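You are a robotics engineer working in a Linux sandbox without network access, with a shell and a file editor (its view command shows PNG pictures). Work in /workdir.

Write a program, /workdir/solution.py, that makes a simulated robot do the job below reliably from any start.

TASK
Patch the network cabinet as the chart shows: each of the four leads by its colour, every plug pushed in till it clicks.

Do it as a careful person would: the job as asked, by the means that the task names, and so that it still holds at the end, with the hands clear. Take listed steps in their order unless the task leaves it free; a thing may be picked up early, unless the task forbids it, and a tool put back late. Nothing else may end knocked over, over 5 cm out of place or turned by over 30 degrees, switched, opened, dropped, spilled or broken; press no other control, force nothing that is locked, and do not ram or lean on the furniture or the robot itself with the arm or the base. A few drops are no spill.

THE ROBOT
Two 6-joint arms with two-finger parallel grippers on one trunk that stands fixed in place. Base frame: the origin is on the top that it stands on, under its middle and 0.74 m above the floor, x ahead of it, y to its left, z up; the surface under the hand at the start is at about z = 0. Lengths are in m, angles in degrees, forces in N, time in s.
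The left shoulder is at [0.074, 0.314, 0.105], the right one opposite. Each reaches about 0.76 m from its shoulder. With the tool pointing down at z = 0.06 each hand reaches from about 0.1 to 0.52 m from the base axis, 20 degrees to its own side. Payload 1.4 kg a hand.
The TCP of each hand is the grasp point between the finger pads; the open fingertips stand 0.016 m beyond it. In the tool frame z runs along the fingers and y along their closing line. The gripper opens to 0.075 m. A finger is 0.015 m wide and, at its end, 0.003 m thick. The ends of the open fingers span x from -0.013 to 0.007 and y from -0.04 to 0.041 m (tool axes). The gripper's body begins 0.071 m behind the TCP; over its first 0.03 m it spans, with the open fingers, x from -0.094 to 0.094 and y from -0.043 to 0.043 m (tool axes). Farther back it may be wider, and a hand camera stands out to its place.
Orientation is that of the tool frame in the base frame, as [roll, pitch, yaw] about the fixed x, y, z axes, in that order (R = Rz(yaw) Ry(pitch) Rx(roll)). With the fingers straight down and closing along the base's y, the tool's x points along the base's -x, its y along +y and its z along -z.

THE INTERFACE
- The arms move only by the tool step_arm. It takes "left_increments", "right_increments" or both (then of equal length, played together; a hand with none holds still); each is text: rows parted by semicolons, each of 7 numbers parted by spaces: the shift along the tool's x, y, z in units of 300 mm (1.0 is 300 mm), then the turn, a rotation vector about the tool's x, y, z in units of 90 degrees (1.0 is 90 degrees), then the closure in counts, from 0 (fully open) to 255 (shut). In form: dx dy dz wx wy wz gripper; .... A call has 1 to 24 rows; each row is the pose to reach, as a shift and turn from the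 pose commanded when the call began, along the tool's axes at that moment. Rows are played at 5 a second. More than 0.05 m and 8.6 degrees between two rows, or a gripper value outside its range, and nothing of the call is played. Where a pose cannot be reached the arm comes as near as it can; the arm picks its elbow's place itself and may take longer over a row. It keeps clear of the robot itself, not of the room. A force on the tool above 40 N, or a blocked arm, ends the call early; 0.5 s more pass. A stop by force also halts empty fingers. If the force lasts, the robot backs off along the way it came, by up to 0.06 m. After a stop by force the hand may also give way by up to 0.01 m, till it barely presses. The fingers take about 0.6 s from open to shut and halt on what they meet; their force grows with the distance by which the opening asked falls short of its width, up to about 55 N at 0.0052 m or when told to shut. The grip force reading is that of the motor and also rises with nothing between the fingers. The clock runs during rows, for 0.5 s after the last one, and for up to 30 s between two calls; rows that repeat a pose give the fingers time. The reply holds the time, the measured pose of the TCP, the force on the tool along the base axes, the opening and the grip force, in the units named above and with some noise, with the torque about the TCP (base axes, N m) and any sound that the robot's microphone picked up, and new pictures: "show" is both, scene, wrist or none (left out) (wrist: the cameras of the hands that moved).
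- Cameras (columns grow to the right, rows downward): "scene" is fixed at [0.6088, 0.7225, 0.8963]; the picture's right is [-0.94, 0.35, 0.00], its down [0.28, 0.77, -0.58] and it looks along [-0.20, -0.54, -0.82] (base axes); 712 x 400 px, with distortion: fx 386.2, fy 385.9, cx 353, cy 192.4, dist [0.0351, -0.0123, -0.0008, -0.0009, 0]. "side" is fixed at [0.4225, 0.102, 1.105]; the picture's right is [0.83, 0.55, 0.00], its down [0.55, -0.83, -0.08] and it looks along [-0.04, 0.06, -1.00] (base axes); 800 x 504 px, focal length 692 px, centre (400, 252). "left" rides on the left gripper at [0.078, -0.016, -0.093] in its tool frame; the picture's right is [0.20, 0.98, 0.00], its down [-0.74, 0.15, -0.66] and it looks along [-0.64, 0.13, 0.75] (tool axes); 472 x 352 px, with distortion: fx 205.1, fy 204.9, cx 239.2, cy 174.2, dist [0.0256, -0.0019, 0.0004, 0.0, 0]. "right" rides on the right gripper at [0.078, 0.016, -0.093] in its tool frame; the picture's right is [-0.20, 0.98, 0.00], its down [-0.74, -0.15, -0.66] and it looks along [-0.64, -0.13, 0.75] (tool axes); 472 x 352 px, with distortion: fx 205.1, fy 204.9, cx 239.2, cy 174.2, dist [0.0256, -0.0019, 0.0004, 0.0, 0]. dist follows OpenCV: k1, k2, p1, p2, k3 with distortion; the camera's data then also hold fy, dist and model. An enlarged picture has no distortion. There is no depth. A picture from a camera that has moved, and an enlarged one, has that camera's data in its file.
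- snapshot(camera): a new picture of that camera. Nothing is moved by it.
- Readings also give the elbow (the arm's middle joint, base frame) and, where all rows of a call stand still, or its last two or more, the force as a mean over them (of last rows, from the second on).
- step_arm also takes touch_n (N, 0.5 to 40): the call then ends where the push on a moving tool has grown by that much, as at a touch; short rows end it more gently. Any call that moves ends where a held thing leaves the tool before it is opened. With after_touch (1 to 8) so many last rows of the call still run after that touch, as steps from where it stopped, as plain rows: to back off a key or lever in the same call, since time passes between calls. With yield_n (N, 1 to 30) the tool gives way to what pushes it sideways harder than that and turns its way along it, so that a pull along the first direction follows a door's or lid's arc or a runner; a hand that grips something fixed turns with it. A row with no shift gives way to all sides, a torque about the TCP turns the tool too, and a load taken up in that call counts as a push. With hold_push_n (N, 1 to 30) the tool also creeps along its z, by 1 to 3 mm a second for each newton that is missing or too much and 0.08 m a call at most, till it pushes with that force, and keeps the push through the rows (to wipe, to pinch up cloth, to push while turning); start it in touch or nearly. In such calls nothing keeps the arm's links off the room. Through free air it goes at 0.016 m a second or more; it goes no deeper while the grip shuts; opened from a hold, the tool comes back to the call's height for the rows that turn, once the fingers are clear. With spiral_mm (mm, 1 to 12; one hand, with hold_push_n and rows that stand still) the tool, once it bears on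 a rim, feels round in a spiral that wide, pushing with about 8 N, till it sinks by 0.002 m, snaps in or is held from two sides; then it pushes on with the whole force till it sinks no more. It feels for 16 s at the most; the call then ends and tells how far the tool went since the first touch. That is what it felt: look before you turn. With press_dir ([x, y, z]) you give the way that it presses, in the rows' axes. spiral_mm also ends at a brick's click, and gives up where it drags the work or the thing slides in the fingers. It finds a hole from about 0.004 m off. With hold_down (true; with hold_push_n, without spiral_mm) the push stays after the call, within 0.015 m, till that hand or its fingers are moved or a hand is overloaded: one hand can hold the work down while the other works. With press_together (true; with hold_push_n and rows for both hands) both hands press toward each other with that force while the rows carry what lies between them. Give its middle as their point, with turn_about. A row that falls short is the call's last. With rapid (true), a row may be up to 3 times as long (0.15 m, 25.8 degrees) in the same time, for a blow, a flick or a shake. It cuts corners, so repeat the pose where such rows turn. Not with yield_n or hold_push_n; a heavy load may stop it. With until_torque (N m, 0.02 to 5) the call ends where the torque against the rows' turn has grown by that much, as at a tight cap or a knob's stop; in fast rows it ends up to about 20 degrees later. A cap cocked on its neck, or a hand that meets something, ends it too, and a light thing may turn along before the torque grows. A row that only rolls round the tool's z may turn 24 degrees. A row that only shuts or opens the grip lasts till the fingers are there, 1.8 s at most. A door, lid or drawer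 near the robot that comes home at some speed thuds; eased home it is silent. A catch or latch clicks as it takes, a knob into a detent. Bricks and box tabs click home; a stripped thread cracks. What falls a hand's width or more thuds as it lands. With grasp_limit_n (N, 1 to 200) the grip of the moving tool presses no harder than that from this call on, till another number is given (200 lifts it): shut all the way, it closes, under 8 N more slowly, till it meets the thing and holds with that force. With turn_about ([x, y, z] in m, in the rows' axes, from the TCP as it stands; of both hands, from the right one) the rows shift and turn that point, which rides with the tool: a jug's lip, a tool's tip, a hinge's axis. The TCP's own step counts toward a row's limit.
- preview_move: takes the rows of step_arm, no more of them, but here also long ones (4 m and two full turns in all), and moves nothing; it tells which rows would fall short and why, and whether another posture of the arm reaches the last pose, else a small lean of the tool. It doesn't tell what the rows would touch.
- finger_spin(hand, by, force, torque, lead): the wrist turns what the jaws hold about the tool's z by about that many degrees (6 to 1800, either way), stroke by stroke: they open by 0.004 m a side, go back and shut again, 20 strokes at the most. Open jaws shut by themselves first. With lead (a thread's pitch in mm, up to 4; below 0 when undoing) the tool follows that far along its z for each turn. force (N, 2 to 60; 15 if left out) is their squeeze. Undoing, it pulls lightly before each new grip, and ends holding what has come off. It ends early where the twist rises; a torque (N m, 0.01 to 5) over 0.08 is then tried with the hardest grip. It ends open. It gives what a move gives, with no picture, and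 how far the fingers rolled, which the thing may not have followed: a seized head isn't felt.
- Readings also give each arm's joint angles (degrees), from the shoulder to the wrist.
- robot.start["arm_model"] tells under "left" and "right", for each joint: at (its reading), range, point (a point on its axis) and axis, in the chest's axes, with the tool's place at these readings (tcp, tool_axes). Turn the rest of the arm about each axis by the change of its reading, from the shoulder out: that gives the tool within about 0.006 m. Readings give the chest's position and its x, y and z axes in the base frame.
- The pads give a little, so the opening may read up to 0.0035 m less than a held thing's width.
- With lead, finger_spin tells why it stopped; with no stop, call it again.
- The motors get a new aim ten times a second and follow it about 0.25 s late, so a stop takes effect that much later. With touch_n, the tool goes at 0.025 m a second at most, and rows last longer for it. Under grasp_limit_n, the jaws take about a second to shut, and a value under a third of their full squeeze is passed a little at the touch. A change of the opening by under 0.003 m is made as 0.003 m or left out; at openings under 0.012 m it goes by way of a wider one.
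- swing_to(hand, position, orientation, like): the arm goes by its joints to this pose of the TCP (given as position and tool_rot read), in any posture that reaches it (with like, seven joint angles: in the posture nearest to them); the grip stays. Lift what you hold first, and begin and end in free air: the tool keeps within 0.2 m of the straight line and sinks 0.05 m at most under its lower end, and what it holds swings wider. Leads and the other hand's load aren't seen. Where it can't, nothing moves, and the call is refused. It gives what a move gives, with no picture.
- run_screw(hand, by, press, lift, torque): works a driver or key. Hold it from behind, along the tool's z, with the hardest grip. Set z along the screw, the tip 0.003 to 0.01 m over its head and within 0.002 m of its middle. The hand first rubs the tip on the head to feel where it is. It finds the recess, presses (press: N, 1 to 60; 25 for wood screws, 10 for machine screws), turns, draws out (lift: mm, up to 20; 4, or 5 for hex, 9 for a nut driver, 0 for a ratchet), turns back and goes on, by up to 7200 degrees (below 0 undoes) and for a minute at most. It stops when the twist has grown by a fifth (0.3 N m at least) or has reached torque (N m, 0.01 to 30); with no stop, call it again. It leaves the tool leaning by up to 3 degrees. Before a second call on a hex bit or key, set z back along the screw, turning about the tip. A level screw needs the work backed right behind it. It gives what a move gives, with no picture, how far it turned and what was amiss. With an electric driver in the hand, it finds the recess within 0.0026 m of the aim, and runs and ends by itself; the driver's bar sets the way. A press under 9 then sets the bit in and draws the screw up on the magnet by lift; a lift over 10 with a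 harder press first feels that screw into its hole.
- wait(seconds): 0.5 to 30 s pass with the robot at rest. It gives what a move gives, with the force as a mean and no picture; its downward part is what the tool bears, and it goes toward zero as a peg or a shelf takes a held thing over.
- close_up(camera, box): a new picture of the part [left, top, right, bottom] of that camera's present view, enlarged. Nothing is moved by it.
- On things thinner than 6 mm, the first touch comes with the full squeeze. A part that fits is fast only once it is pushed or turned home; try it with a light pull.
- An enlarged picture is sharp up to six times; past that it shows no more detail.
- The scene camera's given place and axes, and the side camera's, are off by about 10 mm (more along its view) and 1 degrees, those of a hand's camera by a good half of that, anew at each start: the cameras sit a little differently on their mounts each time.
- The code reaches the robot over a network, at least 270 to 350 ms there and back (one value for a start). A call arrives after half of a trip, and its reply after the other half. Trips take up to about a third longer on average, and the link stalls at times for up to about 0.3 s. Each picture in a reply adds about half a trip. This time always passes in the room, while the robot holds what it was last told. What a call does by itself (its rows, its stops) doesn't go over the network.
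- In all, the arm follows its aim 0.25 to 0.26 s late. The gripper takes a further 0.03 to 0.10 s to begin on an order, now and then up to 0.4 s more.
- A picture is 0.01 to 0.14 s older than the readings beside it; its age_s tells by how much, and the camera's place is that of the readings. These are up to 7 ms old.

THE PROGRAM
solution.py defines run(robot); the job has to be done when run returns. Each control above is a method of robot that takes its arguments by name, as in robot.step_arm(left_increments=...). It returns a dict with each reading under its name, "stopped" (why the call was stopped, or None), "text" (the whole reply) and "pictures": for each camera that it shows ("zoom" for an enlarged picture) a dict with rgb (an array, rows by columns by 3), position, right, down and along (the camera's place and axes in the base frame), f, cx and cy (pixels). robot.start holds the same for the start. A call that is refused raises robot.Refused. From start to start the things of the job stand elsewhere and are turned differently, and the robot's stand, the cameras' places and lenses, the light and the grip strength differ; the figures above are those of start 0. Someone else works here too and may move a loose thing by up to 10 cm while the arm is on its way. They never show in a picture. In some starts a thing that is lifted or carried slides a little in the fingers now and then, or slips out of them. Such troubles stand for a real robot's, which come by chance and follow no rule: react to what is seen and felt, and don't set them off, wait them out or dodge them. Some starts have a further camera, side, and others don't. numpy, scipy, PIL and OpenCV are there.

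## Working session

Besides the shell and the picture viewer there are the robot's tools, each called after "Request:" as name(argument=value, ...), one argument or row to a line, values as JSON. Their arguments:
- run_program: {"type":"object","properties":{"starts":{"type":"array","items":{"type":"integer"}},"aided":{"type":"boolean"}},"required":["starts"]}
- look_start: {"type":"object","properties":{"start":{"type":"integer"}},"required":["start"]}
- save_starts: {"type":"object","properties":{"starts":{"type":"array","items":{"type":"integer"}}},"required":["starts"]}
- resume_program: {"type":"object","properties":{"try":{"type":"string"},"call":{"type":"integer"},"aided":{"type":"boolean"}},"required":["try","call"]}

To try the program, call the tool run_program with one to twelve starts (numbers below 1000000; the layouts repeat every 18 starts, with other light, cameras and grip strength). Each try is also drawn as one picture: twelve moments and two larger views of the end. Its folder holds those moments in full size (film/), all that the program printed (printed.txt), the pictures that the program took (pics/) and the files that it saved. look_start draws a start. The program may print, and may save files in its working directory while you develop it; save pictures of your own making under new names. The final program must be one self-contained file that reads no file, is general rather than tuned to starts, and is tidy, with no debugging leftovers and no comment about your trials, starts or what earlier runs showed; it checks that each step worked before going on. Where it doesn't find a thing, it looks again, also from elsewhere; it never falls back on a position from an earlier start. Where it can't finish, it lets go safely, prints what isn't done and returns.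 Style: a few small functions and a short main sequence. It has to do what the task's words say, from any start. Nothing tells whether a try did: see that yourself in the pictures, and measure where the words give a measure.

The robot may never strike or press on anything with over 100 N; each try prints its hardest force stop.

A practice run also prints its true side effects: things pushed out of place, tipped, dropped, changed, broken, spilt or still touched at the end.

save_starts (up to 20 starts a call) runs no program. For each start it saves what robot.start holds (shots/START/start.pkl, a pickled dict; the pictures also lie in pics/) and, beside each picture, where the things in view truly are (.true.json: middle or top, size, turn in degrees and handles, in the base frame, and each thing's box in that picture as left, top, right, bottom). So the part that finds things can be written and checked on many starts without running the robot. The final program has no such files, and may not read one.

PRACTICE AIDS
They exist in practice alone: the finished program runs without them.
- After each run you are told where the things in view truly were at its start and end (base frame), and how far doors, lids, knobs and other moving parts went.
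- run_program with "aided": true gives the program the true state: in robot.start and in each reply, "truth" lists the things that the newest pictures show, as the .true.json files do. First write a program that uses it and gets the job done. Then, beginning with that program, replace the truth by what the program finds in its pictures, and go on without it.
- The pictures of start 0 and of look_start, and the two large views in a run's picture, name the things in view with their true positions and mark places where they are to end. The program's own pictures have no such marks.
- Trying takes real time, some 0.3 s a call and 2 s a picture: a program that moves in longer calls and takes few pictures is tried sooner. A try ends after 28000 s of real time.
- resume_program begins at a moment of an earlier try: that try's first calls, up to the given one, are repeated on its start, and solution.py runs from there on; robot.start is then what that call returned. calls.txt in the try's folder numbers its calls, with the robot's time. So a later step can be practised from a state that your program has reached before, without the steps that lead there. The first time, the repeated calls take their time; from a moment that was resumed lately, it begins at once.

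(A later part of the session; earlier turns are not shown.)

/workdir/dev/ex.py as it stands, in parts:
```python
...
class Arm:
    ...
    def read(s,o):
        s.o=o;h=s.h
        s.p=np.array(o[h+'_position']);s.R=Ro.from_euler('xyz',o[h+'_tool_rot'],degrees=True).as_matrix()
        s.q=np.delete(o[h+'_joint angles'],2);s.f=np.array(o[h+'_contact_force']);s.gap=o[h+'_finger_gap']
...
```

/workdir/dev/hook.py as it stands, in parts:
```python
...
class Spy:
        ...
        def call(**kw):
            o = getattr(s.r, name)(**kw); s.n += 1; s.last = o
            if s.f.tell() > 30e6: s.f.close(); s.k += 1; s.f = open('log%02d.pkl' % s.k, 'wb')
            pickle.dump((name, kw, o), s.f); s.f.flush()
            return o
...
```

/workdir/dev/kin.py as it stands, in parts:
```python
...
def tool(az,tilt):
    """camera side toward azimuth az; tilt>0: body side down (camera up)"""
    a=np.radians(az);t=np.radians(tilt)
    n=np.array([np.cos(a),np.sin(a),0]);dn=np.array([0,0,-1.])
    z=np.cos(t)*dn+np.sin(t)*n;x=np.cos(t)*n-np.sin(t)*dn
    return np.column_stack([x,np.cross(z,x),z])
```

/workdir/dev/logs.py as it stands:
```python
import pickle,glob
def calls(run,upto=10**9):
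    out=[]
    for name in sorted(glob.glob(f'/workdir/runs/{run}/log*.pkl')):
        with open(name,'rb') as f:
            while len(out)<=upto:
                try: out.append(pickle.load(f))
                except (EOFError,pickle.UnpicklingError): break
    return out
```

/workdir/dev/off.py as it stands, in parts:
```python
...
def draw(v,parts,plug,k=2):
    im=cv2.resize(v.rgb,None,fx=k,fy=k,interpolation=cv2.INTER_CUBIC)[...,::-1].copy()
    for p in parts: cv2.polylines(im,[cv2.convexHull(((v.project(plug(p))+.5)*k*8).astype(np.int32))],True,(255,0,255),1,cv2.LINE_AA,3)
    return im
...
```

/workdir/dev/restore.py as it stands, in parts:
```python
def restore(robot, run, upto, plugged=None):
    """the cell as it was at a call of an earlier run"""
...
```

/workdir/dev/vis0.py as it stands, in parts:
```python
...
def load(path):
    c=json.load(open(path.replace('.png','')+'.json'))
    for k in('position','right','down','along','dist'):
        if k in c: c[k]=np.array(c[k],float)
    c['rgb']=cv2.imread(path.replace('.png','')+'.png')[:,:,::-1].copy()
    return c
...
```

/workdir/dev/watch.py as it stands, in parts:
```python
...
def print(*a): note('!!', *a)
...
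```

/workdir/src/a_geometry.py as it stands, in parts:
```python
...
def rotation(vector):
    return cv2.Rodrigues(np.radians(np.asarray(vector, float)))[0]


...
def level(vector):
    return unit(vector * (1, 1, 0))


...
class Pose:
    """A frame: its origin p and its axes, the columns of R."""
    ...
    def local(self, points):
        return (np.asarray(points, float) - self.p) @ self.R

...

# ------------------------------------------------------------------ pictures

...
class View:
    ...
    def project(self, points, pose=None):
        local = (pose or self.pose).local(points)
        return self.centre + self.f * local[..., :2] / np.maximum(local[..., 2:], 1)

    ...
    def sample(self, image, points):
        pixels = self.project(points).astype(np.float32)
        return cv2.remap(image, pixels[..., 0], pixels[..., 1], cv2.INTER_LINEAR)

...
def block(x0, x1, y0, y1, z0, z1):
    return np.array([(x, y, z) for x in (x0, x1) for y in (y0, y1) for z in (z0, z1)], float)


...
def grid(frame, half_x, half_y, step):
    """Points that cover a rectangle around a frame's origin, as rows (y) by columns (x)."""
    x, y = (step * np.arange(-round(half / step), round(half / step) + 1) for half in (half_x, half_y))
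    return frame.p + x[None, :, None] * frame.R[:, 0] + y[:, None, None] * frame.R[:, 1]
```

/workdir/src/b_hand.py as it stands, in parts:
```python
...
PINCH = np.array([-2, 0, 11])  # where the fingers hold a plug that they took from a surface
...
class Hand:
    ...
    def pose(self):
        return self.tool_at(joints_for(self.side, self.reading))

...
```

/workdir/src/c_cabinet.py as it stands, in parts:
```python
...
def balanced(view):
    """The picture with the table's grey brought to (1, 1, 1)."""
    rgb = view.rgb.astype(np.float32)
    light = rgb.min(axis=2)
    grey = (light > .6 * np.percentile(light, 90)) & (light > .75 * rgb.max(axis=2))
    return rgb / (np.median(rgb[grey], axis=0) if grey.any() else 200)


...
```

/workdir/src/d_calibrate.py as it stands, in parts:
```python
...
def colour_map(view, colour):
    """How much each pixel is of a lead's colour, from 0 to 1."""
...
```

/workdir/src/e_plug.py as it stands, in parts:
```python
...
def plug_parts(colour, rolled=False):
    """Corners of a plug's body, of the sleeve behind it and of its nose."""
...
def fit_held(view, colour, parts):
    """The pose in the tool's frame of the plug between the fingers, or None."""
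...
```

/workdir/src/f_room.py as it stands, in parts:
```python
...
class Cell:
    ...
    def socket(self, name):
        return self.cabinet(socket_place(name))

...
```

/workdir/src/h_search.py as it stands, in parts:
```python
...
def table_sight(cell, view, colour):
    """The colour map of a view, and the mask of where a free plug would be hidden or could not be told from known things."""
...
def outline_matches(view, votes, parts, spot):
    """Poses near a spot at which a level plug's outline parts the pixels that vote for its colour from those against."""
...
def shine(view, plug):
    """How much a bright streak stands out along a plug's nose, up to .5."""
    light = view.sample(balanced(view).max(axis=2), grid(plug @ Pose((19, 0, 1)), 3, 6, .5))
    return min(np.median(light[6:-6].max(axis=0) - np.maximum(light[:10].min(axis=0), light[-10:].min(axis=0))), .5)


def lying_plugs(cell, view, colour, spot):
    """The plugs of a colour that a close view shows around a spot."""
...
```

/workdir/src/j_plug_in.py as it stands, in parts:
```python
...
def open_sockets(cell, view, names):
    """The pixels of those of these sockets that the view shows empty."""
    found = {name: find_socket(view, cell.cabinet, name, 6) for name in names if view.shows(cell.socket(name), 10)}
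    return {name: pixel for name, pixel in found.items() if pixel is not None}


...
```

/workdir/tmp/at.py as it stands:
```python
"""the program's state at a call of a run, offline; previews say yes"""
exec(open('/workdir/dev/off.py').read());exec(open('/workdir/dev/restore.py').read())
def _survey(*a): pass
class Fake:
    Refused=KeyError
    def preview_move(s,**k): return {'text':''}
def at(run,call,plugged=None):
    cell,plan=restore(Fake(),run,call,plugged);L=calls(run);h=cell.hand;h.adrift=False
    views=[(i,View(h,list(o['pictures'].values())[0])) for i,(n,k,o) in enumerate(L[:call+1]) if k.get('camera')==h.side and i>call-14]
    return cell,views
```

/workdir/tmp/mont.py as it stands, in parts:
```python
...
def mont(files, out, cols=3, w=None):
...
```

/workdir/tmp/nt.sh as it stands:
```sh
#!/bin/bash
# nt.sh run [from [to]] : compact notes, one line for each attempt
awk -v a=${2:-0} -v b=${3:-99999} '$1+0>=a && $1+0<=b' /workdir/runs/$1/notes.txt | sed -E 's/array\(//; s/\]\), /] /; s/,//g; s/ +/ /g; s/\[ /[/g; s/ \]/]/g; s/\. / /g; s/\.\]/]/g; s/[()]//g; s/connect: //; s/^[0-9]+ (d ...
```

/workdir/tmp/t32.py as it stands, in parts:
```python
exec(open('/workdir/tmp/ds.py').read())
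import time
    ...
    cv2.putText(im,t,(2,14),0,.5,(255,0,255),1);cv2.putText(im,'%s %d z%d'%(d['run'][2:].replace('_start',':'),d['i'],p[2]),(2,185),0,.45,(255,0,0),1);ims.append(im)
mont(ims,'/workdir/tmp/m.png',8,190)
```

Request:
run_program(
  starts=[0,1,2,5],
  aided=true,
)

```text
start 0: the program ran to its end; ended at 1039 s after 795 calls; force stops 0; side effects: none; picture: runs/037_start0/film.png
truly, at the start (base frame, m): yellow lead middle [0.531, 0.318, 0.003]; yellow plug middle [0.501, 0.425, 0.006], turned -153.0 degrees; yellow plug middle [0.462, 0.405, 0.006], turned -153.0 degrees; green lead middle [0.632, 0.413, 0.003]; green plug middle [0.574, 0.507, 0.006], turned -137.0 degrees; green plug middle [0.542, 0.476, 0.006], turned -137.0 degrees; red lead middle [0.192, 0.008, 0.003]; red plug middle [0.133, 0.101, 0.006], turned -136.0 degrees; red plug middle [0.101, 0.07, 0.006], turned -136.0 degrees; black lead middle [0.257, -0.179, 0.003]; black plug middle [0.167, -0.119, 0.006], turned -112.0 degrees; black plug middle [0.15, -0.16, 0.006], turned -112.0 degrees; patch chart middle [0.591, -0.086, 0.133], turned -137.0 degrees; network cabinet middle [0.381, 0.13, 0.021], turned -139.0 degrees
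truly, at the end (base frame, m): yellow lead middle [0.498, 0.231, 0.137]; yellow plug middle [0.425, 0.223, 0.055], turned -142.0 degrees; yellow plug middle [0.496, 0.171, 0.055], turned -139.0 degrees; green lead middle [0.454, 0.161, 0.138]; green plug middle [0.383, 0.188, 0.057], turned -140.0 degrees; green plug middle [0.425, 0.113, 0.055], turned -140.0 degrees; red lead middle [0.35, -0.005, 0.049]; red plug middle [0.389, 0.083, 0.055], turned -141.0 degrees; red plug middle [0.214, 0.013, 0.006], turned -101.0 degrees; black lead middle [0.294, 0.024, 0.106]; black plug middle [0.332, 0.037, 0.057], turned -140.0 degrees; black plug middle [0.29, 0.111, 0.057], turned -50.0 degrees; network cabinet middle [0.381, 0.135, 0.021], turned -141.0 degrees

start 1: the program ran to its end; ended at 3018 s after 2383 calls; force stops 37, the hardest at 54 N; side effects: none; picture: runs/037_start1/film.png
truly, at the start (base frame, m): yellow lead middle [0.273, -0.112, 0.003]; yellow plug middle [0.164, -0.132, 0.006], turned -68.0 degrees; yellow plug middle [0.18, -0.173, 0.006], turned -68.0 degrees; green lead middle [0.22, 0.038, 0.003]; green plug middle [0.116, 0.001, 0.006], turned -59.0 degrees; green plug middle [0.139, -0.037, 0.006], turned -59.0 degrees; red lead middle [0.327, -0.628, 0.003]; red plug middle [0.219, -0.605, 0.006], turned -91.0 degrees; red plug middle [0.219, -0.649, 0.006], turned -91.0 degrees; black lead middle [0.162, -0.645, 0.003]; black plug middle [0.077, -0.579, 0.006], turned -83.0 degrees; black plug middle [0.082, -0.623, 0.006], turned -83.0 degrees; patch chart middle [0.499, -0.332, 0.133], turned -98.0 degrees; network cabinet middle [0.241, -0.385, 0.021], turned -99.0 degrees
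truly, at the end (base frame, m): yellow lead middle [0.321, -0.2, 0.039]; yellow plug middle [0.211, -0.167, 0.009], turned 145.0 degrees; yellow plug middle [0.314, -0.279, 0.062], turned -104.0 degrees; green lead middle [0.268, -0.357, 0.089]; green plug middle [0.216, -0.308, 0.051], turned 102.0 degrees; green plug middle [0.292, -0.369, 0.061], turned -104.0 degrees; red lead middle [0.211, -0.336, 0.07]; red plug middle [0.263, -0.404, 0.052], turned -97.0 degrees; red plug middle [0.199, -0.391, 0.055], turned 76.0 degrees; black lead middle [0.285, -0.558, 0.025]; black plug middle [0.263, -0.488, 0.056], turned -109.0 degrees; black plug middle [0.189, -0.606, 0.006], turned 45.0 degrees; network cabinet middle [0.243, -0.38, 0.021], turned -104.0 degrees; patch chart middle [0.5, -0.332, 0.133], turned -98.0 degrees

start 2: the program ran to its end; ended at 1154 s after 873 calls; force stops 0; side effects: none; picture: runs/037_start2/film.png
truly, at the start (base frame, m): yellow lead middle [0.659, 0.252, 0.003]; yellow plug middle [0.589, 0.337, 0.006], turned -129.0 degrees; yellow plug middle [0.561, 0.303, 0.006], turned -129.0 degrees; green lead middle [0.554, 0.399, 0.003]; green plug middle [0.48, 0.479, 0.006], turned -130.0 degrees; green plug middle [0.452, 0.445, 0.006], turned -130.0 degrees; red lead middle [0.291, -0.029, 0.003]; red plug middle [0.206, 0.041, 0.006], turned -118.0 degrees; red plug middle [0.185, 0.002, 0.006], turned -118.0 degrees; black lead middle [0.188, -0.117, 0.003]; black plug middle [0.123, -0.03, 0.006], turned -132.0 degrees; black plug middle [0.094, -0.063, 0.006], turned -132.0 degrees; network cabinet middle [0.403, 0.156, 0.021], turned -119.0 degrees; patch chart middle [0.648, -0.027, 0.133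], turned -145.0 degrees
truly, at the end (base frame, m): yellow lead middle [0.452, 0.186, 0.093]; yellow plug middle [0.497, 0.233, 0.055], turned -120.0 degrees; yellow plug middle [0.411, 0.253, 0.055], turned -119.0 degrees; green lead middle [0.394, 0.185, 0.109]; green plug middle [0.384, 0.205, 0.057], turned -119.0 degrees; green plug middle [0.452, 0.152, 0.055], turned -120.0 degrees; red lead middle [0.378, 0.078, 0.066]; red plug middle [0.43, 0.111, 0.055], turned -119.0 degrees; red plug middle [0.358, 0.157, 0.058], turned -119.0 degrees; black lead middle [0.379, 0.009, 0.038]; black plug middle [0.255, 0.024, 0.012], turned 104.0 degrees; black plug middle [0.394, 0.047, 0.057], turned -119.0 degrees; network cabinet middle [0.403, 0.156, 0.021], turned -119.0 degrees

start 5: the program ran to its end; ended at 4060 s after 2962 calls; force stops 8, the hardest at 55 N; side effects: none; picture: runs/037_start5/film.png
truly, at the start (base frame, m): yellow lead middle [0.208, -0.05, 0.003]; yellow plug middle [0.165, -0.152, 0.006], turned -34.0 degrees; green lead middle [0.163, 0.137, 0.003]; green plug middle [0.126, 0.033, 0.006], turned -8.0 degrees; green plug middle [0.17, 0.026, 0.006], turned -8.0 degrees; red lead middle [0.68, -0.257, 0.003]; red plug middle [0.589, -0.312, 0.006], turned -54.0 degrees; red plug middle [0.615, -0.348, 0.006], turned -54.0 degrees; black lead middle [0.532, -0.394, 0.003]; black plug middle [0.425, -0.424, 0.006], turned -45.0 degrees; black plug middle [0.456, -0.455, 0.006], turned -45.0 degrees; network cabinet middle [0.44, -0.16, 0.021], turned -61.0 degrees; patch chart middle [0.684, -0.021, 0.133], turned -46.0 degrees
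truly, at the end (base frame, m): yellow lead middle [0.222, -0.081, 0.049]; yellow plug middle [0.196, -0.033, 0.05], turned 106.0 degrees; yellow plug middle [0.297, -0.061, 0.02], turned 53.0 degrees; green lead middle [0.228, 0.032, 0.054]; green plug middle [0.222, -0.042, 0.055], turned -45.0 degrees; green plug middle [0.292, 0.008, 0.055], turned -45.0 degrees; red lead middle [0.364, -0.051, 0.045]; red plug middle [0.314, -0.082, 0.021], turned -46.0 degrees; red plug middle [0.272, -0.036, 0.02], turned -116.0 degrees; black lead middle [0.342, -0.439, 0.006]; black plug middle [0.387, -0.367, 0.008], turned 27.0 degrees; black plug middle [0.39, -0.499, 0.009], turned 97.0 degrees; network cabinet middle [0.275, -0.039, 0.021], turned -45.0 degrees
```

```bash
cd /workdir; tmp/nt.sh 037_start0 | cut -c1-900; tmp/nt.sh 037_start2 | cut -c1-900
```

```text
49 survey left ; 
49 green BEDROOM t=0; 70 grasp [-350 -155 5] az 2 cost 17 0 0 -17 -6 28; 78 !! the fingers do not get down to the plug; 
81 green BEDROOM t=98; 95 grasp [-350 -154 5] az 2 cost 19 -28 0 -8 -6 28; 106 held 86|-0+92; 118 held 18|-4+21; mouth [-1 1 -1] lean 18; dab [-0.8 -0.2 -1.5]; dab [-2.5 0.2 -0.6]; dab [1.7 -0.3 -6]; press [1 -0 -11] SNAP; 
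145 green 1 t=187; 162 grasp [-210 68 5] az -61 cost 13 -14 0 -8 -6 28; 171 held 89 R|-0+89; 182 held 18 R|-4+22; mouth [-1.4 0.8 -1.9] lean 18; dab [0.4 0.3 -6.9]; press [0 0 -10] SNAP; 
199 red WALL PAD t=264; 220 grasp [208 -138 5] az 2; 229 held 90|0+90; 239 held 21|-4+25; mouth [-1.1 1.2 -1.2] lean 21; dab [-0.2 -0.1 -1.5]; dab [-2.6 0.1 -0.9]; dab [1.4 -0.7 -6.3]; press [1 0 -11] SNAP; 
266 red 2 t=351; 296 grasp [168 38 12] az 29 cost 50 208 0 0 8 28; 311 laid [220 -30 8]; 322 !! the plug is no longer where it was; 
325 red 2 t=425; 336 !! the plug is no longer where it was; 
339 red 2 t=441; 350 !! the plug is no longer where it was; 
353 yellow LINE IN t=458; 377 grasp [-242 -153 5] az -14; 386 held 91|-0+90; 397 held 21|-4+29; mouth [1.4 1.2 1.6] lean 21; dab [-1.6 0.3 -1.9]; dab [-2.2 0 -1.7]; dab [1.4 -1.8 -6.2]; press [1 -1 -12] SNAP; 
424 yellow UPLINK t=555; 446 grasp [-209 71 7] az -46 cost 22 14 0 -17 -6 28; 456 held 89 R|-1+90; 468 held 17 R|-4+25; mouth [1.6 0.7 1.4] lean 18; dab [1.5 1.8 -6.7]; press [1 1 -8] ; press [1 2 -12] SNAP; 
487 black DC OUT t=640; 512 grasp [327 49 5] az 26; 520 held 95|-0+90; 533 held 22|-4+30; mouth [-1.6 -0.2 -1.5] lean 23; dab [0.3 1.3 -5]; press [0 1 -7] SNAP; 
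550 black POWER t=742; 571 grasp [285 88 5] az 68; 580 held 96|-0+90; 593 held 23|8+21; mouth [-2.1 0.8 -2] lean 24; dab [0.2 -0.8 -5.3]; press [6 -3 -5] SNAP; 
620 inspect 6; 
620 green 1 t=0; 646 grasp [-55 -19 49] az 12; 655 held 91 R|0+90; 665 held 28 R|8+20; mouth [-6.2 -2.2 -1.8] lean 29; dab [-1.1 -0.8 -0.9]; dab [-3.2 -0.1 -0.9]; dab [2.9 0.9 -6.7]; press [3 1 -9] SNAP; 
692 red 2 t=922; 704 !! the plug is no longer where it was; 
707 red 2 t=940; 718 !! the plug is no longer where it was; 
721 red 2 t=957; 732 !! the plug is no longer where it was; 
744 inspect 7; 
744 red 2 t=0; 755 !! the plug is no longer where it was; 
758 red 2 t=997; 769 !! the plug is no longer where it was; 
772 red 2 t=1014; 783 !! the plug is no longer where it was; 
795 inspect 6; 795 !! Not done: red plug in 2 black plug in DC OUT; 
53 survey left ; 
53 green BEDROOM t=0; 67 grasp [-279 -92 5] az -11; 77 held 90|-0+90; 88 held 18|-4+21; mouth [-1.7 0.5 -2] lean 19; dab [-0.6 -0.4 -5.7]; press [-1 0 -11] SNAP; 
105 green 1 t=139; 123 grasp [-170 47 13] az -34 cost 39 180 0 0 8 28; 143 laid [-220 -30 8]; 155 grasp [-205 -25 6] az -37; 166 held 84|-0+83; 176 held 20|-4+23; mouth [-1.8 0.5 -2.9] lean 20; dab [1.1 -0.2 -6.3]; press [0 0 -8] SNAP; 
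193 red WALL PAD t=247; 215 grasp [195 -115 5] az 1; 225 held 90|0+90; 235 held 18|-4+23; mouth [-0.2 -0.2 -0.8] lean 19; dab [0.8 -0.1 -7.3]; press [1 0 -11] SNAP; 
252 red 2 t=321; 274 grasp [181 -10 11] az 24 cost 4 0 0 0 -6 21; 283 held 76|-0+77; 293 held 17|-4+21; mouth [0 1 -1.3] lean 18; dab [0.5 -0.4 -7.5]; press [-0 -0 -7] SNAP; 
310 yellow LINE IN t=395; 328 grasp [-261 90 6] az -10 cost 22 0 14 -8 -6 28; 337 held 105|14+91; 347 held 13|-4+16; mouth [-1.4 0.9 -0.7] lean 13; dab [0.3 -0.7 -6.4]; press [1 -1 -11] SNAP; 
364 yellow UPLINK t=467; 382 grasp [-210 86 5] az -64 cost 5 -14 0 0 -6 28; 392 held 90 R|-0+90; 397 !! the hand is held up by something; 405 laid [-220 -30 26]; 
405 yellow UPLINK t=518; 422 grasp [-214 -31 5] az 38; 432 held 90|-0+90; 443 held 42|-3+29; 452 held 22|-4+27; mouth [1.1 0.3 -0.7] lean 22; dab [0.3 0.3 -6.8]; press [-0 0 -9] SNAP; 
469 black DC OUT t=604; 491 grasp [341 -167 5] az -12 cost 24 -28 -10 8 -6 28; 502 held 71|-10+90; 516 held 35|-4+39; 528 held 29|-4+35; mouth [1.3 -0.2 -0.6] lean 29; dab [0.3 0.3 -0.3]; dab [-3.7 -0.1 -0.5]; dab [3 -0.6 -0.6]; dab [0.1 2.3 -4.1]; press [-0 2 -6] SNAP; 
560 black POWER t=724; 573 grasp [191 -20 5] az 24; 582 held 93|-0+90; 595 held -9|8+24; mouth [-5.5 -2.2 -14.4] lean -9; dab [0.6 0.5 -7]; press [-0 1 -4] ; press [-2 2 -5] ; 623 held 30|-9+46; 634 held -9|8+26; mouth [-5.7 -2.3 -14.8] lean -9; dab [-0.7 0.2 -7]; press [-1 2 2] ; press [-5 1 -3] ; 662 held 27|-10+43; 673 held -9|8+25; mouth [-6 -2.2 -15.3] lean -9; dab [0.8 -0.2 -5.3]; press [0 -0 1] ; press [-5 1 -5] ; 701 held 32|-10+42; 701 !! the plug does not click in; 708 laid [220 -60 26]; 
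708 black POWER t=973; 722 !! the plug is no longer where it was; 
725 black POWER t=993; 739 !! the plug is no longer where it was; 
751 inspect 7; 
751 black POWER t=0; 765 !! the plug is no longer where it was; 
768 black POWER t=1039; 783 !! the plug is no longer where it was; 
786 black POWER t=1060; 800 !! the plug is no longer where it was; 
812 inspect 7; 
812 black POWER t=0; 826 !! the plug is no longer where it was; 
829 black POWER t=1105; 843 !! the plug is no longer where it was; 
846 black POWER t=1125; 861 !! the plug is no longer where it was; 
873 inspect 6; 873 !! Not done: yellow plug in LINE IN black plug in POWER; 
```

```bash
cd /workdir; cat > tmp/hs.py <<'EOF'
"""sounds, and the cabinet's true moves"""
import sys;sys.path[:0]=['/workdir/dev']
import pickle,glob,numpy as np
def stream(run):
    for name in sorted(glob.glob(f'/workdir/runs/{run}/log*.pkl')):
        with open(name,'rb') as f:
            while True:
                try: yield pickle.load(f)
                except Exception: break
if __name__=='__main__':
  for run in sys.argv[1:]:
    out=[];last=None
    for i,(n,k,o) in enumerate(stream(run)):
        if o.get('heard'): out.append('%d %s'%(i,o['heard']))
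        for t in o.get('truth') or []:
            if t['name']=='network cabinet':
                c=np.array([t['centre'][0]*1e3,t['centre'][1]*1e3,t['yaw']])
                if last is None: last=c;li=i
                if abs(c-last).max()>1.5: out.append('%d-%d cab%s'%(li,i,(c-last).round().astype(int)));last=c
                li=i
    print(run,'; '.join(out[:40]))
EOF
python tmp/hs.py 037_start0 037_start2 037_start1 037_start5; du -sh runs/037*
```

```text
037_start0 142 snap; 196 snap; 203 pop; 263 snap; 421 snap; 484 snap; 547 snap; 607 snap; 607-608 cab[ 0  4 -2]; 689 snap
037_start2 102 snap; 190 snap; 249 snap; 307 snap; 361 snap; 466 snap; 557 snap
037_start1 149 snap; 327 snap; 328 pop; 403 snap; 552 snap; 625 snap; 839 snap; 932 snap; 934 pop; 1038 snap; 1040 pop; 1556-1557 cab[-5  5 -3]; 1772 pop; 2019 snap; 2020 pop; 2229-2230 cab[ 7  0 -2]
037_start5 111 snap; 180 snap; 238 snap; 290 snap; 296-297 cab[-38  91   0]; 299-300 cab[-14  26   0]; 311-312 cab[-4  9  0]; 399 pop; 1145-1146 cab[-16  14   1]; 1324 pop; 1377-1378 cab[19 18 -3]; 1379-1380 cab[ 8  6 -1]; 1563-1564 cab[-8 -2  1]; 1564-1565 cab[-2 -1  1]; 1566-1567 cab[-66 -21  10]; 1568-1569 cab[-29 -13   5]; 1571-1572 cab[-15  -5   2]
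159M	runs/037_start0
269M	runs/037_start1
170M	runs/037_start2
557M	runs/037_start5
```

```bash
cd /workdir; tmp/nt.sh 037_start5 0 420 | cut -c1-420; tmp/nt.sh 037_start1 0 1100 | sed -E 's/(dab [^;]*; ){3,}(dab [^;]*; )/dab... \2/g' | cut -c1-420
```

```text
53 survey right ; 
53 green BEDROOM t=0; 67 grasp [-296 -148 5] az 53; 76 held 89|0+90; 87 held 25|8+17; mouth [-2.1 -0.4 -2.5] lean 25; dab [-0.9 -0.2 -2.1]; dab [-2.5 0 -1.3]; dab [1 0.6 -6.8]; press [0 1 -12] SNAP; 
114 green 1 t=155; 138 grasp [-179 18 14] az -36 cost 4 0 0 0 -6 21; 148 held 52|-0+71; 157 held 31|8+25; 166 held 29|8+23; mouth [-1.8 -0.2 -2.2] lean 29; dab [0 0.6 -6]; press [-0 -0 -11] SNAP; 
183 red WALL PAD t=240; 203 grasp [206 61 5] az 7 cost 22 0 14 8 -6 28; 213 held 106|15+90; 224 held 24|8+18; mouth [0.2 -0.4 -0.1] lean 24; dab [-0.2 -0.1 -6.3]; press [0 -1 -12] SNAP; 
241 red 2 t=314; 254 grasp [250 67 5] az 9 cost 31 0 14 17 -6 28; 265 held 105|13+89; 276 held 21|8+15; mouth [0.1 -0.6 -0.8] lean 22; dab [-0.6 0.6 -5.6]; press [-0 -0 -11] SNAP; 
293 yellow LINE IN t=385; 297 !! the arm was stopped on its way; 
300 yellow LINE IN t=395; 303 !! the arm was stopped on its way; 
306 yellow LINE IN t=402; 309 !! the arm was stopped on its way; 
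312 yellow UPLINK t=408; 353 grasp [-140 -236 5] az 29; 361 held 91|0+90; 364 !! the arm was stopped on its way; 372 laid [-80 -240 26]; 
372 yellow UPLINK t=477; 385 grasp [-80 -233 5] az 36; 395 held 90|0+89; 405 !! the plug is not between the fingers; 
408 yellow UPLINK t=526; 
55 survey right ; 
55 green BEDROOM t=0; 68 grasp [-330 -155 5] az 40; 76 held 90|-0+90; 135 held 14|-14+28; mouth [0.6 0.3 -1.2] lean 14; dab [0.4 0.4 -7.7]; press [0 -0 -5] SNAP; 
152 green 1 t=160; 165 grasp [-173 85 8] az -88 cost 22 0 14 8 -6 28; 174 held 94 R|13+81; 225 held 11 R|-14+27; mouth [1.2 2.4 -1.2] lean 11; dab... dab [-3.4 -2.4 2.4]; 280 held 8 R|10+2; mouth [-1.4 0.2 -1.6] lean 8; dab... dab [6.2 -2.3 -6.3]; press [6 -1 3] SNAP; 
330 red WALL PAD t=366; 369 grasp [222 17 5] az 9; 378 held 90|-0+90; 389 held 13|-14+27; mouth [1.2 -0.7 -1.4] lean 13; dab [0.3 0.6 -6.5]; press [-0 1 -3] SNAP; 
406 red 2 t=450; 429 grasp [167 42 16] az 28 cost 51 180 0 0 20 20; 443 laid [220 30 8]; 455 grasp [208 49 7] az 47; 465 !! the plug is not between the fingers; 474 laid [220 -30 26]; 
474 red 2 t=525; 486 grasp [179 4 5] az -41; 495 held 90 R|0+90; 506 held 8 R|-14+24; mouth [0.4 -2.8 -1.7] lean 8; dab... dab [6.9 1.1 -6]; press [7 2 8] ; press [6 1 -11] SNAP; 
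555 yellow LINE IN t=648; 584 grasp [-200 -93 5] az 14; 593 held 82|-0+90; 611 held 13|-14+27; mouth [-1.1 0.5 -2] lean 13; dab [0.6 -1.1 -7.7]; press [0 -1 -4] SNAP; 
628 yellow UPLINK t=735; 641 grasp [-212 -16 5] az -16; 649 held 91 R|0+90; 665 !! the arm would meet the robot itself; 675 laid [-260 -30 26]; 
675 yellow UPLINK t=789; 687 grasp [-248 -5 9] az 26; 695 !! the plug is not between the fingers; 702 laid [-300 0 26]; 
702 yellow UPLINK t=823; 714 grasp [-272 21 9] az 25; 723 !! the plug is not between the fingers; 730 laid [-280 -30 26]; 
730 black DC OUT t=858; 788 grasp [220 -128 5] az 15; 798 held 95|-0+90; 826 held 16|-14+32; mouth [1.1 -0.3 -1] lean 17; dab [0.5 0.2 -6.1]; press [-0 -0 -3] SNAP; 
843 black POWER t=993; 862 grasp [196 -5 5] az 44 cost 5 -14 0 0 -6 28; 871 held 94|0+89; 907 held 30|8+29; 919 held 20|-14+35; mouth [1.2 -0.8 -2] lean 20; dab [1.2 1 -6.2]; press [1 1 5] SNAP; 
946 inspect 5; 
946 green 1 t=0; 966 !! the plug is no longer where it was; 
969 green 1 t=1145; 981 grasp [-143 135 7] az -107; 990 held 85|-0+80; 1009 held 35|8+27; 1017 held 16|-14+30; mouth [2 0.2 -2.2] lean 4; dab [2.8 -0.4 -5]; press [-0 0 10] ; 1039 !! the arm would meet the robot itself; 1046 laid [-220 60 26]; 
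1046 green 1 t=1254; 1059 grasp [-184 60 5] az 100; 1068 held 76 R|-0+81; 1080 held 21 R|8+11; mouth [-3 -0.4 -3.1] lean 21; dab [-0.3 3.8 -3.8]; press [-0 1 14] ; 
```

```bash
cd /workdir; cat > tmp/pv.py <<'EOF'
"""pv.py run cols width call... : the pictures of these calls (nearest earlier call with a picture; f: fixed camera; +: next later)"""
import sys;sys.path[:0]=['/workdir/dev','/workdir/tmp']
from logs import calls;from mont import mont;import cv2,numpy as np
ims=[];run=sys.argv[1]
for a in sys.argv[4:]:
    if a.startswith('0') and '_' in a: run=a;continue
    fixed='f' in a;i=int(a.rstrip('f+'));L=calls(run,i+60)
    while not(isinstance(L[i][2],dict) and L[i][2].get('pictures') and (L[i][1].get('camera') in('side','scene'))==fixed): i+=1 if '+' in a else -1
    im=np.ascontiguousarray(list(L[i][2]['pictures'].values())[0]['rgb'][...,::-1]);cv2.putText(im,str(i),(3,18),0,.7,(255,0,255),2);ims.append(im)
mont(ims,'/workdir/tmp/m.png',int(sys.argv[2]),int(sys.argv[3]))
EOF
python tmp/pv.py 037_start0 3 420 182 196 203+ 037_start5 278 290 296+
```

```text
(no output)
```

View /workdir/tmp/m.png

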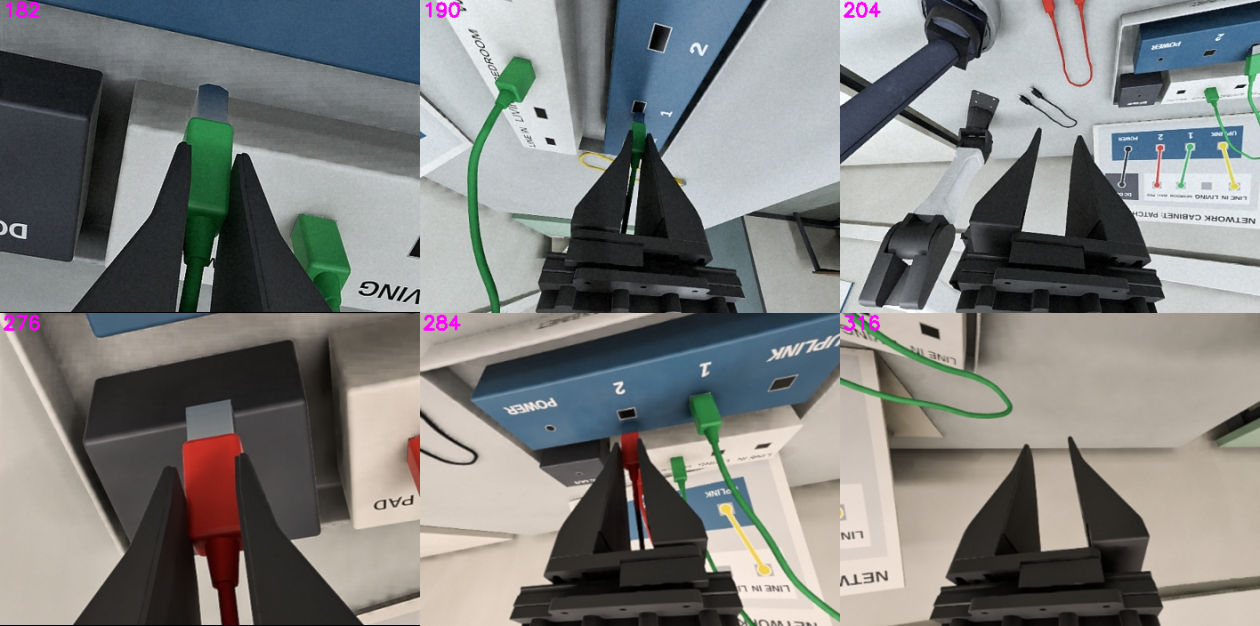

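```bash
cd /workdir; grep -E "^(32[0-2]|71[6-9]|72[0-2]) " runs/037_start0/calls.txt | head -3 | tr '\n' ' '; python tmp/pv.py 037_start0 4 330 319 320 037_start2 595 719 037_start1 225 232+ 506 513+ 455 687 714 966
```

```text
320 419.7 s step_arm 321 420.0 s snapshot 322 420.6 s close_up 
```

View /workdir/tmp/m.png

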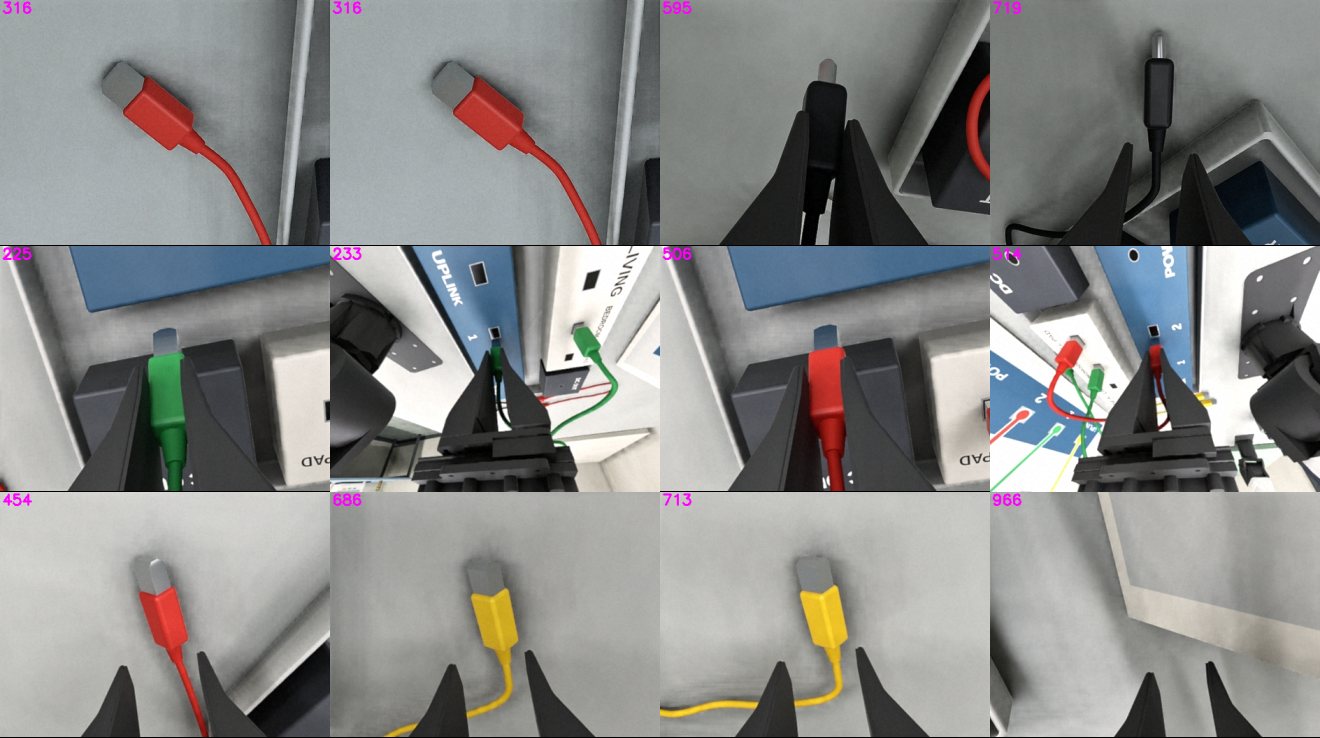

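```bash
cd /workdir; cat > tmp/t43.py <<'EOF'
import sys;sys.path[:0]=['/workdir/tmp']
from hs import *
import collections
for run in sys.argv[1:]:
    G=[];prev=None;arm=0;S=collections.Counter()
    for i,(n,k,o) in enumerate(stream(run)):
        for s in('left','right'):
            if s+'_increments' in k and n=='step_arm':
                g=o[s+'_finger_gap']*1e3
                if arm: 
                    if not(10.6<g<11.6 or 12.9<g<13.7 or g<1): G.append('%d:%.1f>%.1f'%(i,prev,g))
                    arm=0
                if k.get('grasp_limit_n')==50 and prev>18.9: arm=1
                prev=g
                if o.get('stopped') and 'touch' not in o['stopped']: S[('push ' if 'hold_push_n' in k else '')+o['stopped'].split('): ')[-1][:12]]+=1
    print(run,*G[:14],dict(S))
EOF
python tmp/t43.py 037_start0 037_start1 037_start2 037_start5
cat > tmp/t44.py <<'EOF'
exec(open('/workdir/tmp/at.py').read())
ims=[]
_f=fit_plug
def fit_plug(*a):
    o=_f(*a);R.append(o);return o
for run,call,col in (('037_start0',322,'red'),('037_start2',722,'black')):
    cell,views=at(run,call);L=calls(run,call)
    for i,v in views[-4:]:
        if v.f<250: continue
        ts=[np.array(t['centre'])*1e3 for t in L[i][2]['truth'] if t['name']==col+' plug' and t['centre'][2]<.03]
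        if not ts: continue
        R=[];P=lying_plugs(cell,v,col,ts[0]);sh,hid=table_sight(cell,v,col)
        M=sorted([round(float(m[0]),2) for m in outline_matches(v,((2*sh-1)*~hid).astype(np.float32),plug_parts(col),ts[0])])
        print(i,len(P),M,['%.0f/%.0f'%r[1:] for r in R][:4],R and '%.2f'%shine(v,R[1][0]))
        if not P:
            im=draw(v,plug_parts(col),R[-1][0],1) if R else v.rgb[...,::-1].copy();im[hid]=im[hid]//2+(90,0,0);ims.append(im)
mont(ims,'/workdir/tmp/m.png',3,360)
EOF
sed -i 's/L=calls(run);h=cell.hand/L=calls(run,call);h=cell.hand/' tmp/at.py; python tmp/t44.py
```

```text
037_start0 105:13.7>13.7 228:13.7>13.7 305:13.7>13.7 385:13.7>13.7 {'the force on': 8, 'push it sank and ': 1}
037_start1 75:13.7>13.7 377:13.7>13.7 437:16.8>16.8 465:16.8>16.8 695:17.5>17.5 723:17.5>17.5 989:13.7>13.7 1156:17.5>17.5 1183:17.5>17.5 1210:17.5>17.5 1281:9.4>9.4 2046:17.3>17.3 2073:17.5>17.5 2100:17.5>17.5 {'the force on': 48, 'push it sank and ': 4}
037_start2 76:13.7>13.7 165:13.7>13.7 282:13.7>13.7 336:13.9>13.9 {'the force on': 2}
037_start5 147:14.0>14.0 212:13.8>13.8 264:14.0>14.0 1426:17.5>17.5 1957:15.8>15.8 2953:15.8>15.5 {'the force on': 23, 'the held thi': 2}
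316 1 [0.89] ['1/1079', '2/1053', '1/915', '5/886'] 0.04
322 0 [] [] []
719 0 [0.46] ['31/569', '61/507'] 0.31
720 0 [0.45] ['35/574', '70/504'] 0.33
721 0 [0.45] ['30/591', '58/491'] 0.31
722 0 [] [] []
```

View /workdir/tmp/m.png

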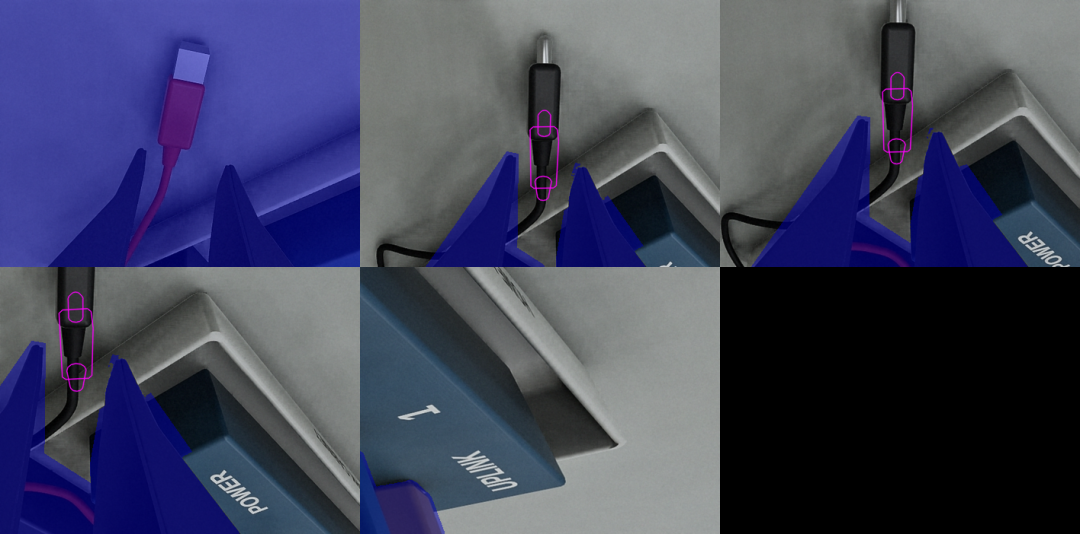

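```bash
cd /workdir; cat > tmp/t45.py <<'EOF'
exec(open('/workdir/tmp/at.py').read())
run,call,col='037_start2',722,'black'
cell,views=at(run,call);L=calls(run,call);v=dict(views)[719]
t=[t for t in L[719][2]['truth'] if t['name']==col+' plug' and t['centre'][2]<.03][0];p=np.array(t['centre'])*1e3
print(t['tilt'],p,v.project(p),v.size,v.f/v.pose.local(p)[2]);sh,hid=table_sight(cell,v,col)
b=balanced(v).max(axis=2);print(b[120,215:265:4].round(2).tolist(),sh[120,215:265:4].round(1).tolist(),v.rgb[120,240],v.rgb[120,100])
EOF
python tmp/t45.py 2>&1 | sed -E 's/([0-9]\.[0-9]{2})[0-9]+/\1/g'
```

```text
63 [255.  24.  12.] [237.2 195.2] [472 351] 3.08
[0.52, 0.50, 0.11, 0.15, 0.46, 0.46, 0.46, 0.43, 0.43, 0.46, 0.31, 0.18, 0.87] [0.0, 0.0, 1.0, 1.0, 0.0, 0.0, 0.0, 0.0, 0.0, 0.0, 0.40, 1.0, 0.0] [51 52 54] [117 122 118]
```

```bash
cd /workdir; V=1 tmp/nt.sh 037_start1 225 280; V=1 tmp/nt.sh 037_start1 506 552; cat > tmp/t46.py <<'EOF'
exec(open('/workdir/tmp/at.py').read())
ims=[]
for run,a,b,col in (('037_start1',225,233,'green'),('037_start1',506,514,'red')):
    cell,views=at(run,b);V=dict(views);parts=plug_parts(col,True);f=fit_held(V[a],col,parts)
    for v,k in ((V[a],1),(V[b],3.2)):
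        im=draw(v,parts,v.tool@f,k);ims.append(cv2.getRectSubPix(im,(200,260),tuple(map(float,k*v.project(v.tool((6,0,24)))))))
mont(ims,'/workdir/tmp/m.png',4,260)
EOF
python tmp/t46.py
```

```text
225 held [-5.7 0.8 8.1] 11 R | -14+27 err [-1 -1 5]; mouth [1.2 2.4 -1.2] lean 11; dab [0.2 2.3 2]; dab [-2.2 -0.1 2.2]; dab [4 1.2 2]; dab [0.3 3.3 2.2]; dab [0.3 -2.8 1.9]; dab [-5.6 0.4 2.3]; dab [6.8 2 1.2]; dab [-3.2 3.7 2.6]; dab [-3.4 -2.4 2.4]; 280 held [-6.6 1.7 7.8] 8 R | 10+2 err [-2 2 2]; 
506 held [-5.1 0.8 11] 8 R | -14+24 err [-0 -1 4]; mouth [0.4 -2.8 -1.7] lean 8; dab [3.8 -0.4 1.3]; dab [-3.6 -1.9 -2]; dab [2.4 -2 -2.3]; dab [-1 0.3 -2.1]; dab [-0.5 -3.7 2.2]; dab [-5.9 -1.6 2.2]; dab [6.9 1.1 -6]; press [7 2 8] ; 
```

View /workdir/tmp/m.png

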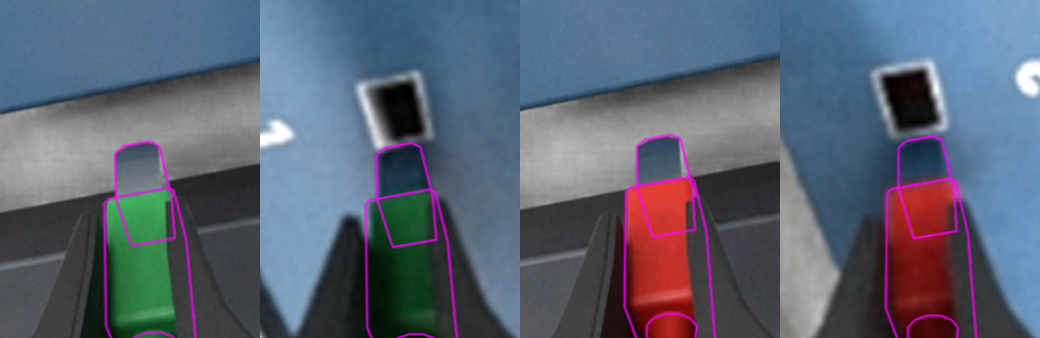

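```bash
cd /workdir; cat > tmp/lg.py <<'EOF'
exec(open('/workdir/tmp/at.py').read())
run,a,b=sys.argv[1],int(sys.argv[2]),int(sys.argv[3]);L=calls(run,b)
import os
cell,_=restore(Fake(),open(f'/workdir/runs/{run}/parent').read() if os.path.exists(f'/workdir/runs/{run}/parent') else run,0);h=cell.hand;cab=cell.cabinet;side=h.side;h.read(L[0][2]);aim=h.reading
I=lambda x:np.round(x).astype(int)
for i,(n,k,o) in enumerate(L):
    if side+'_position' in o: h.read(o)
    if n=='swing_to': t=k['orientation'];aim=Pose(np.array(k['position'])*1e3,rotation(t[2]*Z)@rotation(t[1]*Y)@rotation(t[0]*X))
    if n=='preview_move' and i>=a and 'short' in o['text'] and len(sys.argv)>4: print(i,'preview',o['text'][22:150])
    if side+'_increments' in k and n=='step_arm':
        r=np.array(k[side+'_increments'].split(';')[-1].split(),float);aim=aim@Pose(r[:3]*300,rotation(r[3:6]*90));h.aim=aim;tg=h.target;oor='far as the arm can' in o['text']
        if o['stopped'] or oor: aim=h.reading
        elif 'hold_push_n' in k: aim=h.reading+-max(h.force[2],0)/1.2*Z
        if i>=a: print(i,*[f'{a[:5]}={b}' for a,b in k.items() if 'incr' not in a and a!='press_dir'],I(cab.local(tg(PINCH))),'is',I(cab.local(h.pose(PINCH))),'F',I(h.force@cab.R),'%.1f'%h.gap,o.get('heard') or '',(o.get('stopped') or '').split('): ')[-1][:50],o['text'].split('far as the arm can: ')[1].split('\n')[0][:110] if oor else '')
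print(I(h.q))
EOF
python tmp/lg.py 037_start1 228 247 | sed -E 's/ +/ /g; s/\[ /[/g'
```

```text
228 [-27 -41 82] is [-28 -41 82] F [0 1 1] 11.0 
229 [-26 -40 76] is [-28 -41 77] F [0 0 2] 11.0 
230 [-26 -41 72] is [-27 -40 72] F [1 -1 1] 11.0 
231 [-26 -41 69] is [-27 -41 69] F [0 2 1] 11.0 
232 [-26 -41 59] is [-28 -44 64] F [-1 0 28] 11.0 
234 [-28 -44 76] is [-28 -43 75] F [0 -1 -1] 11.0 
235 [-39 -44 75] is [-39 -43 74] F [1 2 0] 11.0 
236 [-40 -45 70] is [-40 -44 70] F [1 0 1] 11.0 
237 [-39 -44 66] is [-39 -44 68] F [0 1 10] 11.0 
238 [-39 -44 54] is [-39 -46 66] F [-1 -1 12] 11.0 the force on the tool passed its limit at 47 N (th 
239 [-39 -46 76] is [-39 -46 73] F [-1 0 -2] 11.0 
240 [-36 -42 76] is [-37 -45 73] F [-1 -1 -1] 11.0 
241 [-36 -41 73] is [-36 -42 70] F [0 1 2] 11.0 
242 [-36 -42 68] is [-36 -43 68] F [-2 1 9] 11.0 
243 [-36 -42 56] is [-37 -43 66] F [1 0 10] 11.0 the force on the tool passed its limit at 48 N (th 
244 [-37 -43 76] is [-37 -44 75] F [0 -1 -1] 11.0 
245 [-42 -42 75] is [-41 -43 74] F [1 -1 0] 11.0 
246 [-43 -42 70] is [-43 -44 71] F [2 1 1] 11.0 
247 [-42 -41 65] is [-42 -44 67] F [-1 1 9] 11.0 
[-16 -22 132 74 100 84]
```

```bash
cd /workdir; cat > tmp/t47.py <<'EOF'
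exec(open('/workdir/tmp/at.py').read())
from hs import stream
import re
R=[]
for run in sys.argv[1:]:
    cell,_=restore(Fake(),run,0);h=cell.hand;P={}
    for i,(n,k,o) in enumerate(stream(run)):
        if i>950: break
        if h.side+'_position' in o: h.read(o);P[i]=(h.pose,h.force)
    num=lambda s:np.array(re.search(r'\[(.*?)\]',s)[1].split(),float)
    for l in open(f'/workdir/runs/{run}/notes.txt'):
        w=l.split()
        if not w[0].isdigit() or int(w[0])>950: break
        if w[1]=='held': p=num(l);a=float(l.split(']')[1].split()[0]);tip=p+26*(rotation(a*Y)@Z);ro=' R ' in l
        if w[1]=='mouth': i=int(w[0]);A=level(P[i-1][0].R[:,0]);F=np.column_stack([A,np.cross(Z,A),Z]);d=(P[i-2][0](tip)-P[i-1][0](tip))@F;f=P[i-1][1][2];m=num(l)
        if w[1]=='dab': last=num(l);j=int(w[0])
        if 'SNAP' in l: R.append([a,ro,f,*last[:2],*(last-d)[:2],*(last+m)[:2],P[j][1][2]])
R=np.array(R);R=R[abs(R[:,3])<5];print(len(R),'angle,rolled,F,loaded(2),landing(2),nominal(2),Fhit',R.mean(0),R.std(0),R[:,2].round().astype(int),R[:,-1].round().astype(int))
EOF
python tmp/t47.py 037_start0 037_start1 037_start2 037_start5
```

```text
24 angle,rolled,F,loaded(2),landing(2),nominal(2),Fhit [20.   0.1 16.3  0.6  0.2  0.9  0.1  0.1  0.3  9.6] [4.7 0.3 3.7 0.8 0.9 1.  0.8 1.6 0.8 2.8] [14 16 14 13 19 14 18 14 21 22 18 23 25 11 16 13 16 13 19 18 13 14 10 14] [ 5  8  9 11  7 11 15  7  9 11  9 12 16  6  9  7  8  9 13 11  6 10 10 12]
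```

```bash
cd /workdir; f(){ python tmp/lg.py $@ | sed -E 's/ +/ /g; s/\[ /[/g'; }; f 037_start0 74 78; f 037_start2 393 398; cat > tmp/t48.py <<'EOF'
exec(open('/workdir/tmp/at.py').read())
ims=[]
for run,call,name,col in (('037_start0',795,'DC OUT','black'),('037_start2',873,'LINE IN','yellow')):
    cell,views=at(run,call);s=cell.socket(name)
    i,v=min([x for x in views if x[1].f>500 and x[0]>call-8],key=lambda x:np.linalg.norm(x[1].project(s+10*Z)-x[1].size/2))
    body=grid(Pose(s+15*Z,v.pose.R),5,5,1);o=open_sockets(cell,v,[name]);print(o,v.sample(colour_map(v,col),body).mean())
    im=draw(v,[body.reshape(-1,3),block(-6,6,-4,4,0,0)@cell.cabinet.R.T+s],Pose(),1);ims.append(im)
mont(ims,'/workdir/tmp/m.png',2,420)
EOF
python tmp/t48.py
```

```text
74 [-352 -148 16] is [-352 -150 18] F [6 -2 0] 28.1 
75 [-351 -148 17] is [-351 -150 17] F [-6 4 1] 28.1 
76 [-351 -148 19] is [-351 -148 19] F [1 0 -1] 28.1 
77 touch=8 [-351 -148 0] is [-351 -148 18] F [4 -2 -1] 28.1 the force on the tool changed by as much as was as 
78 [-351 -148 18] is [-351 -148 18] F [3 -1 -2] 28.1 
[13 53 52 63 82 59]
396 [80 24 82] is [69 27 86] F [-3 1 2] 11.1 
397 [91 21 76] is [72 28 81] F [-7 0 2] 11.1 
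398 [91 21 91] is [74 26 93] F [-4 2 -3] 10.9 
[-41 -9 129 6 83 -5]
{'DC OUT': array([237.4, 157.4])} 0.758318
{'LINE IN': array([237.2, 160.2])} 0.61169237
```

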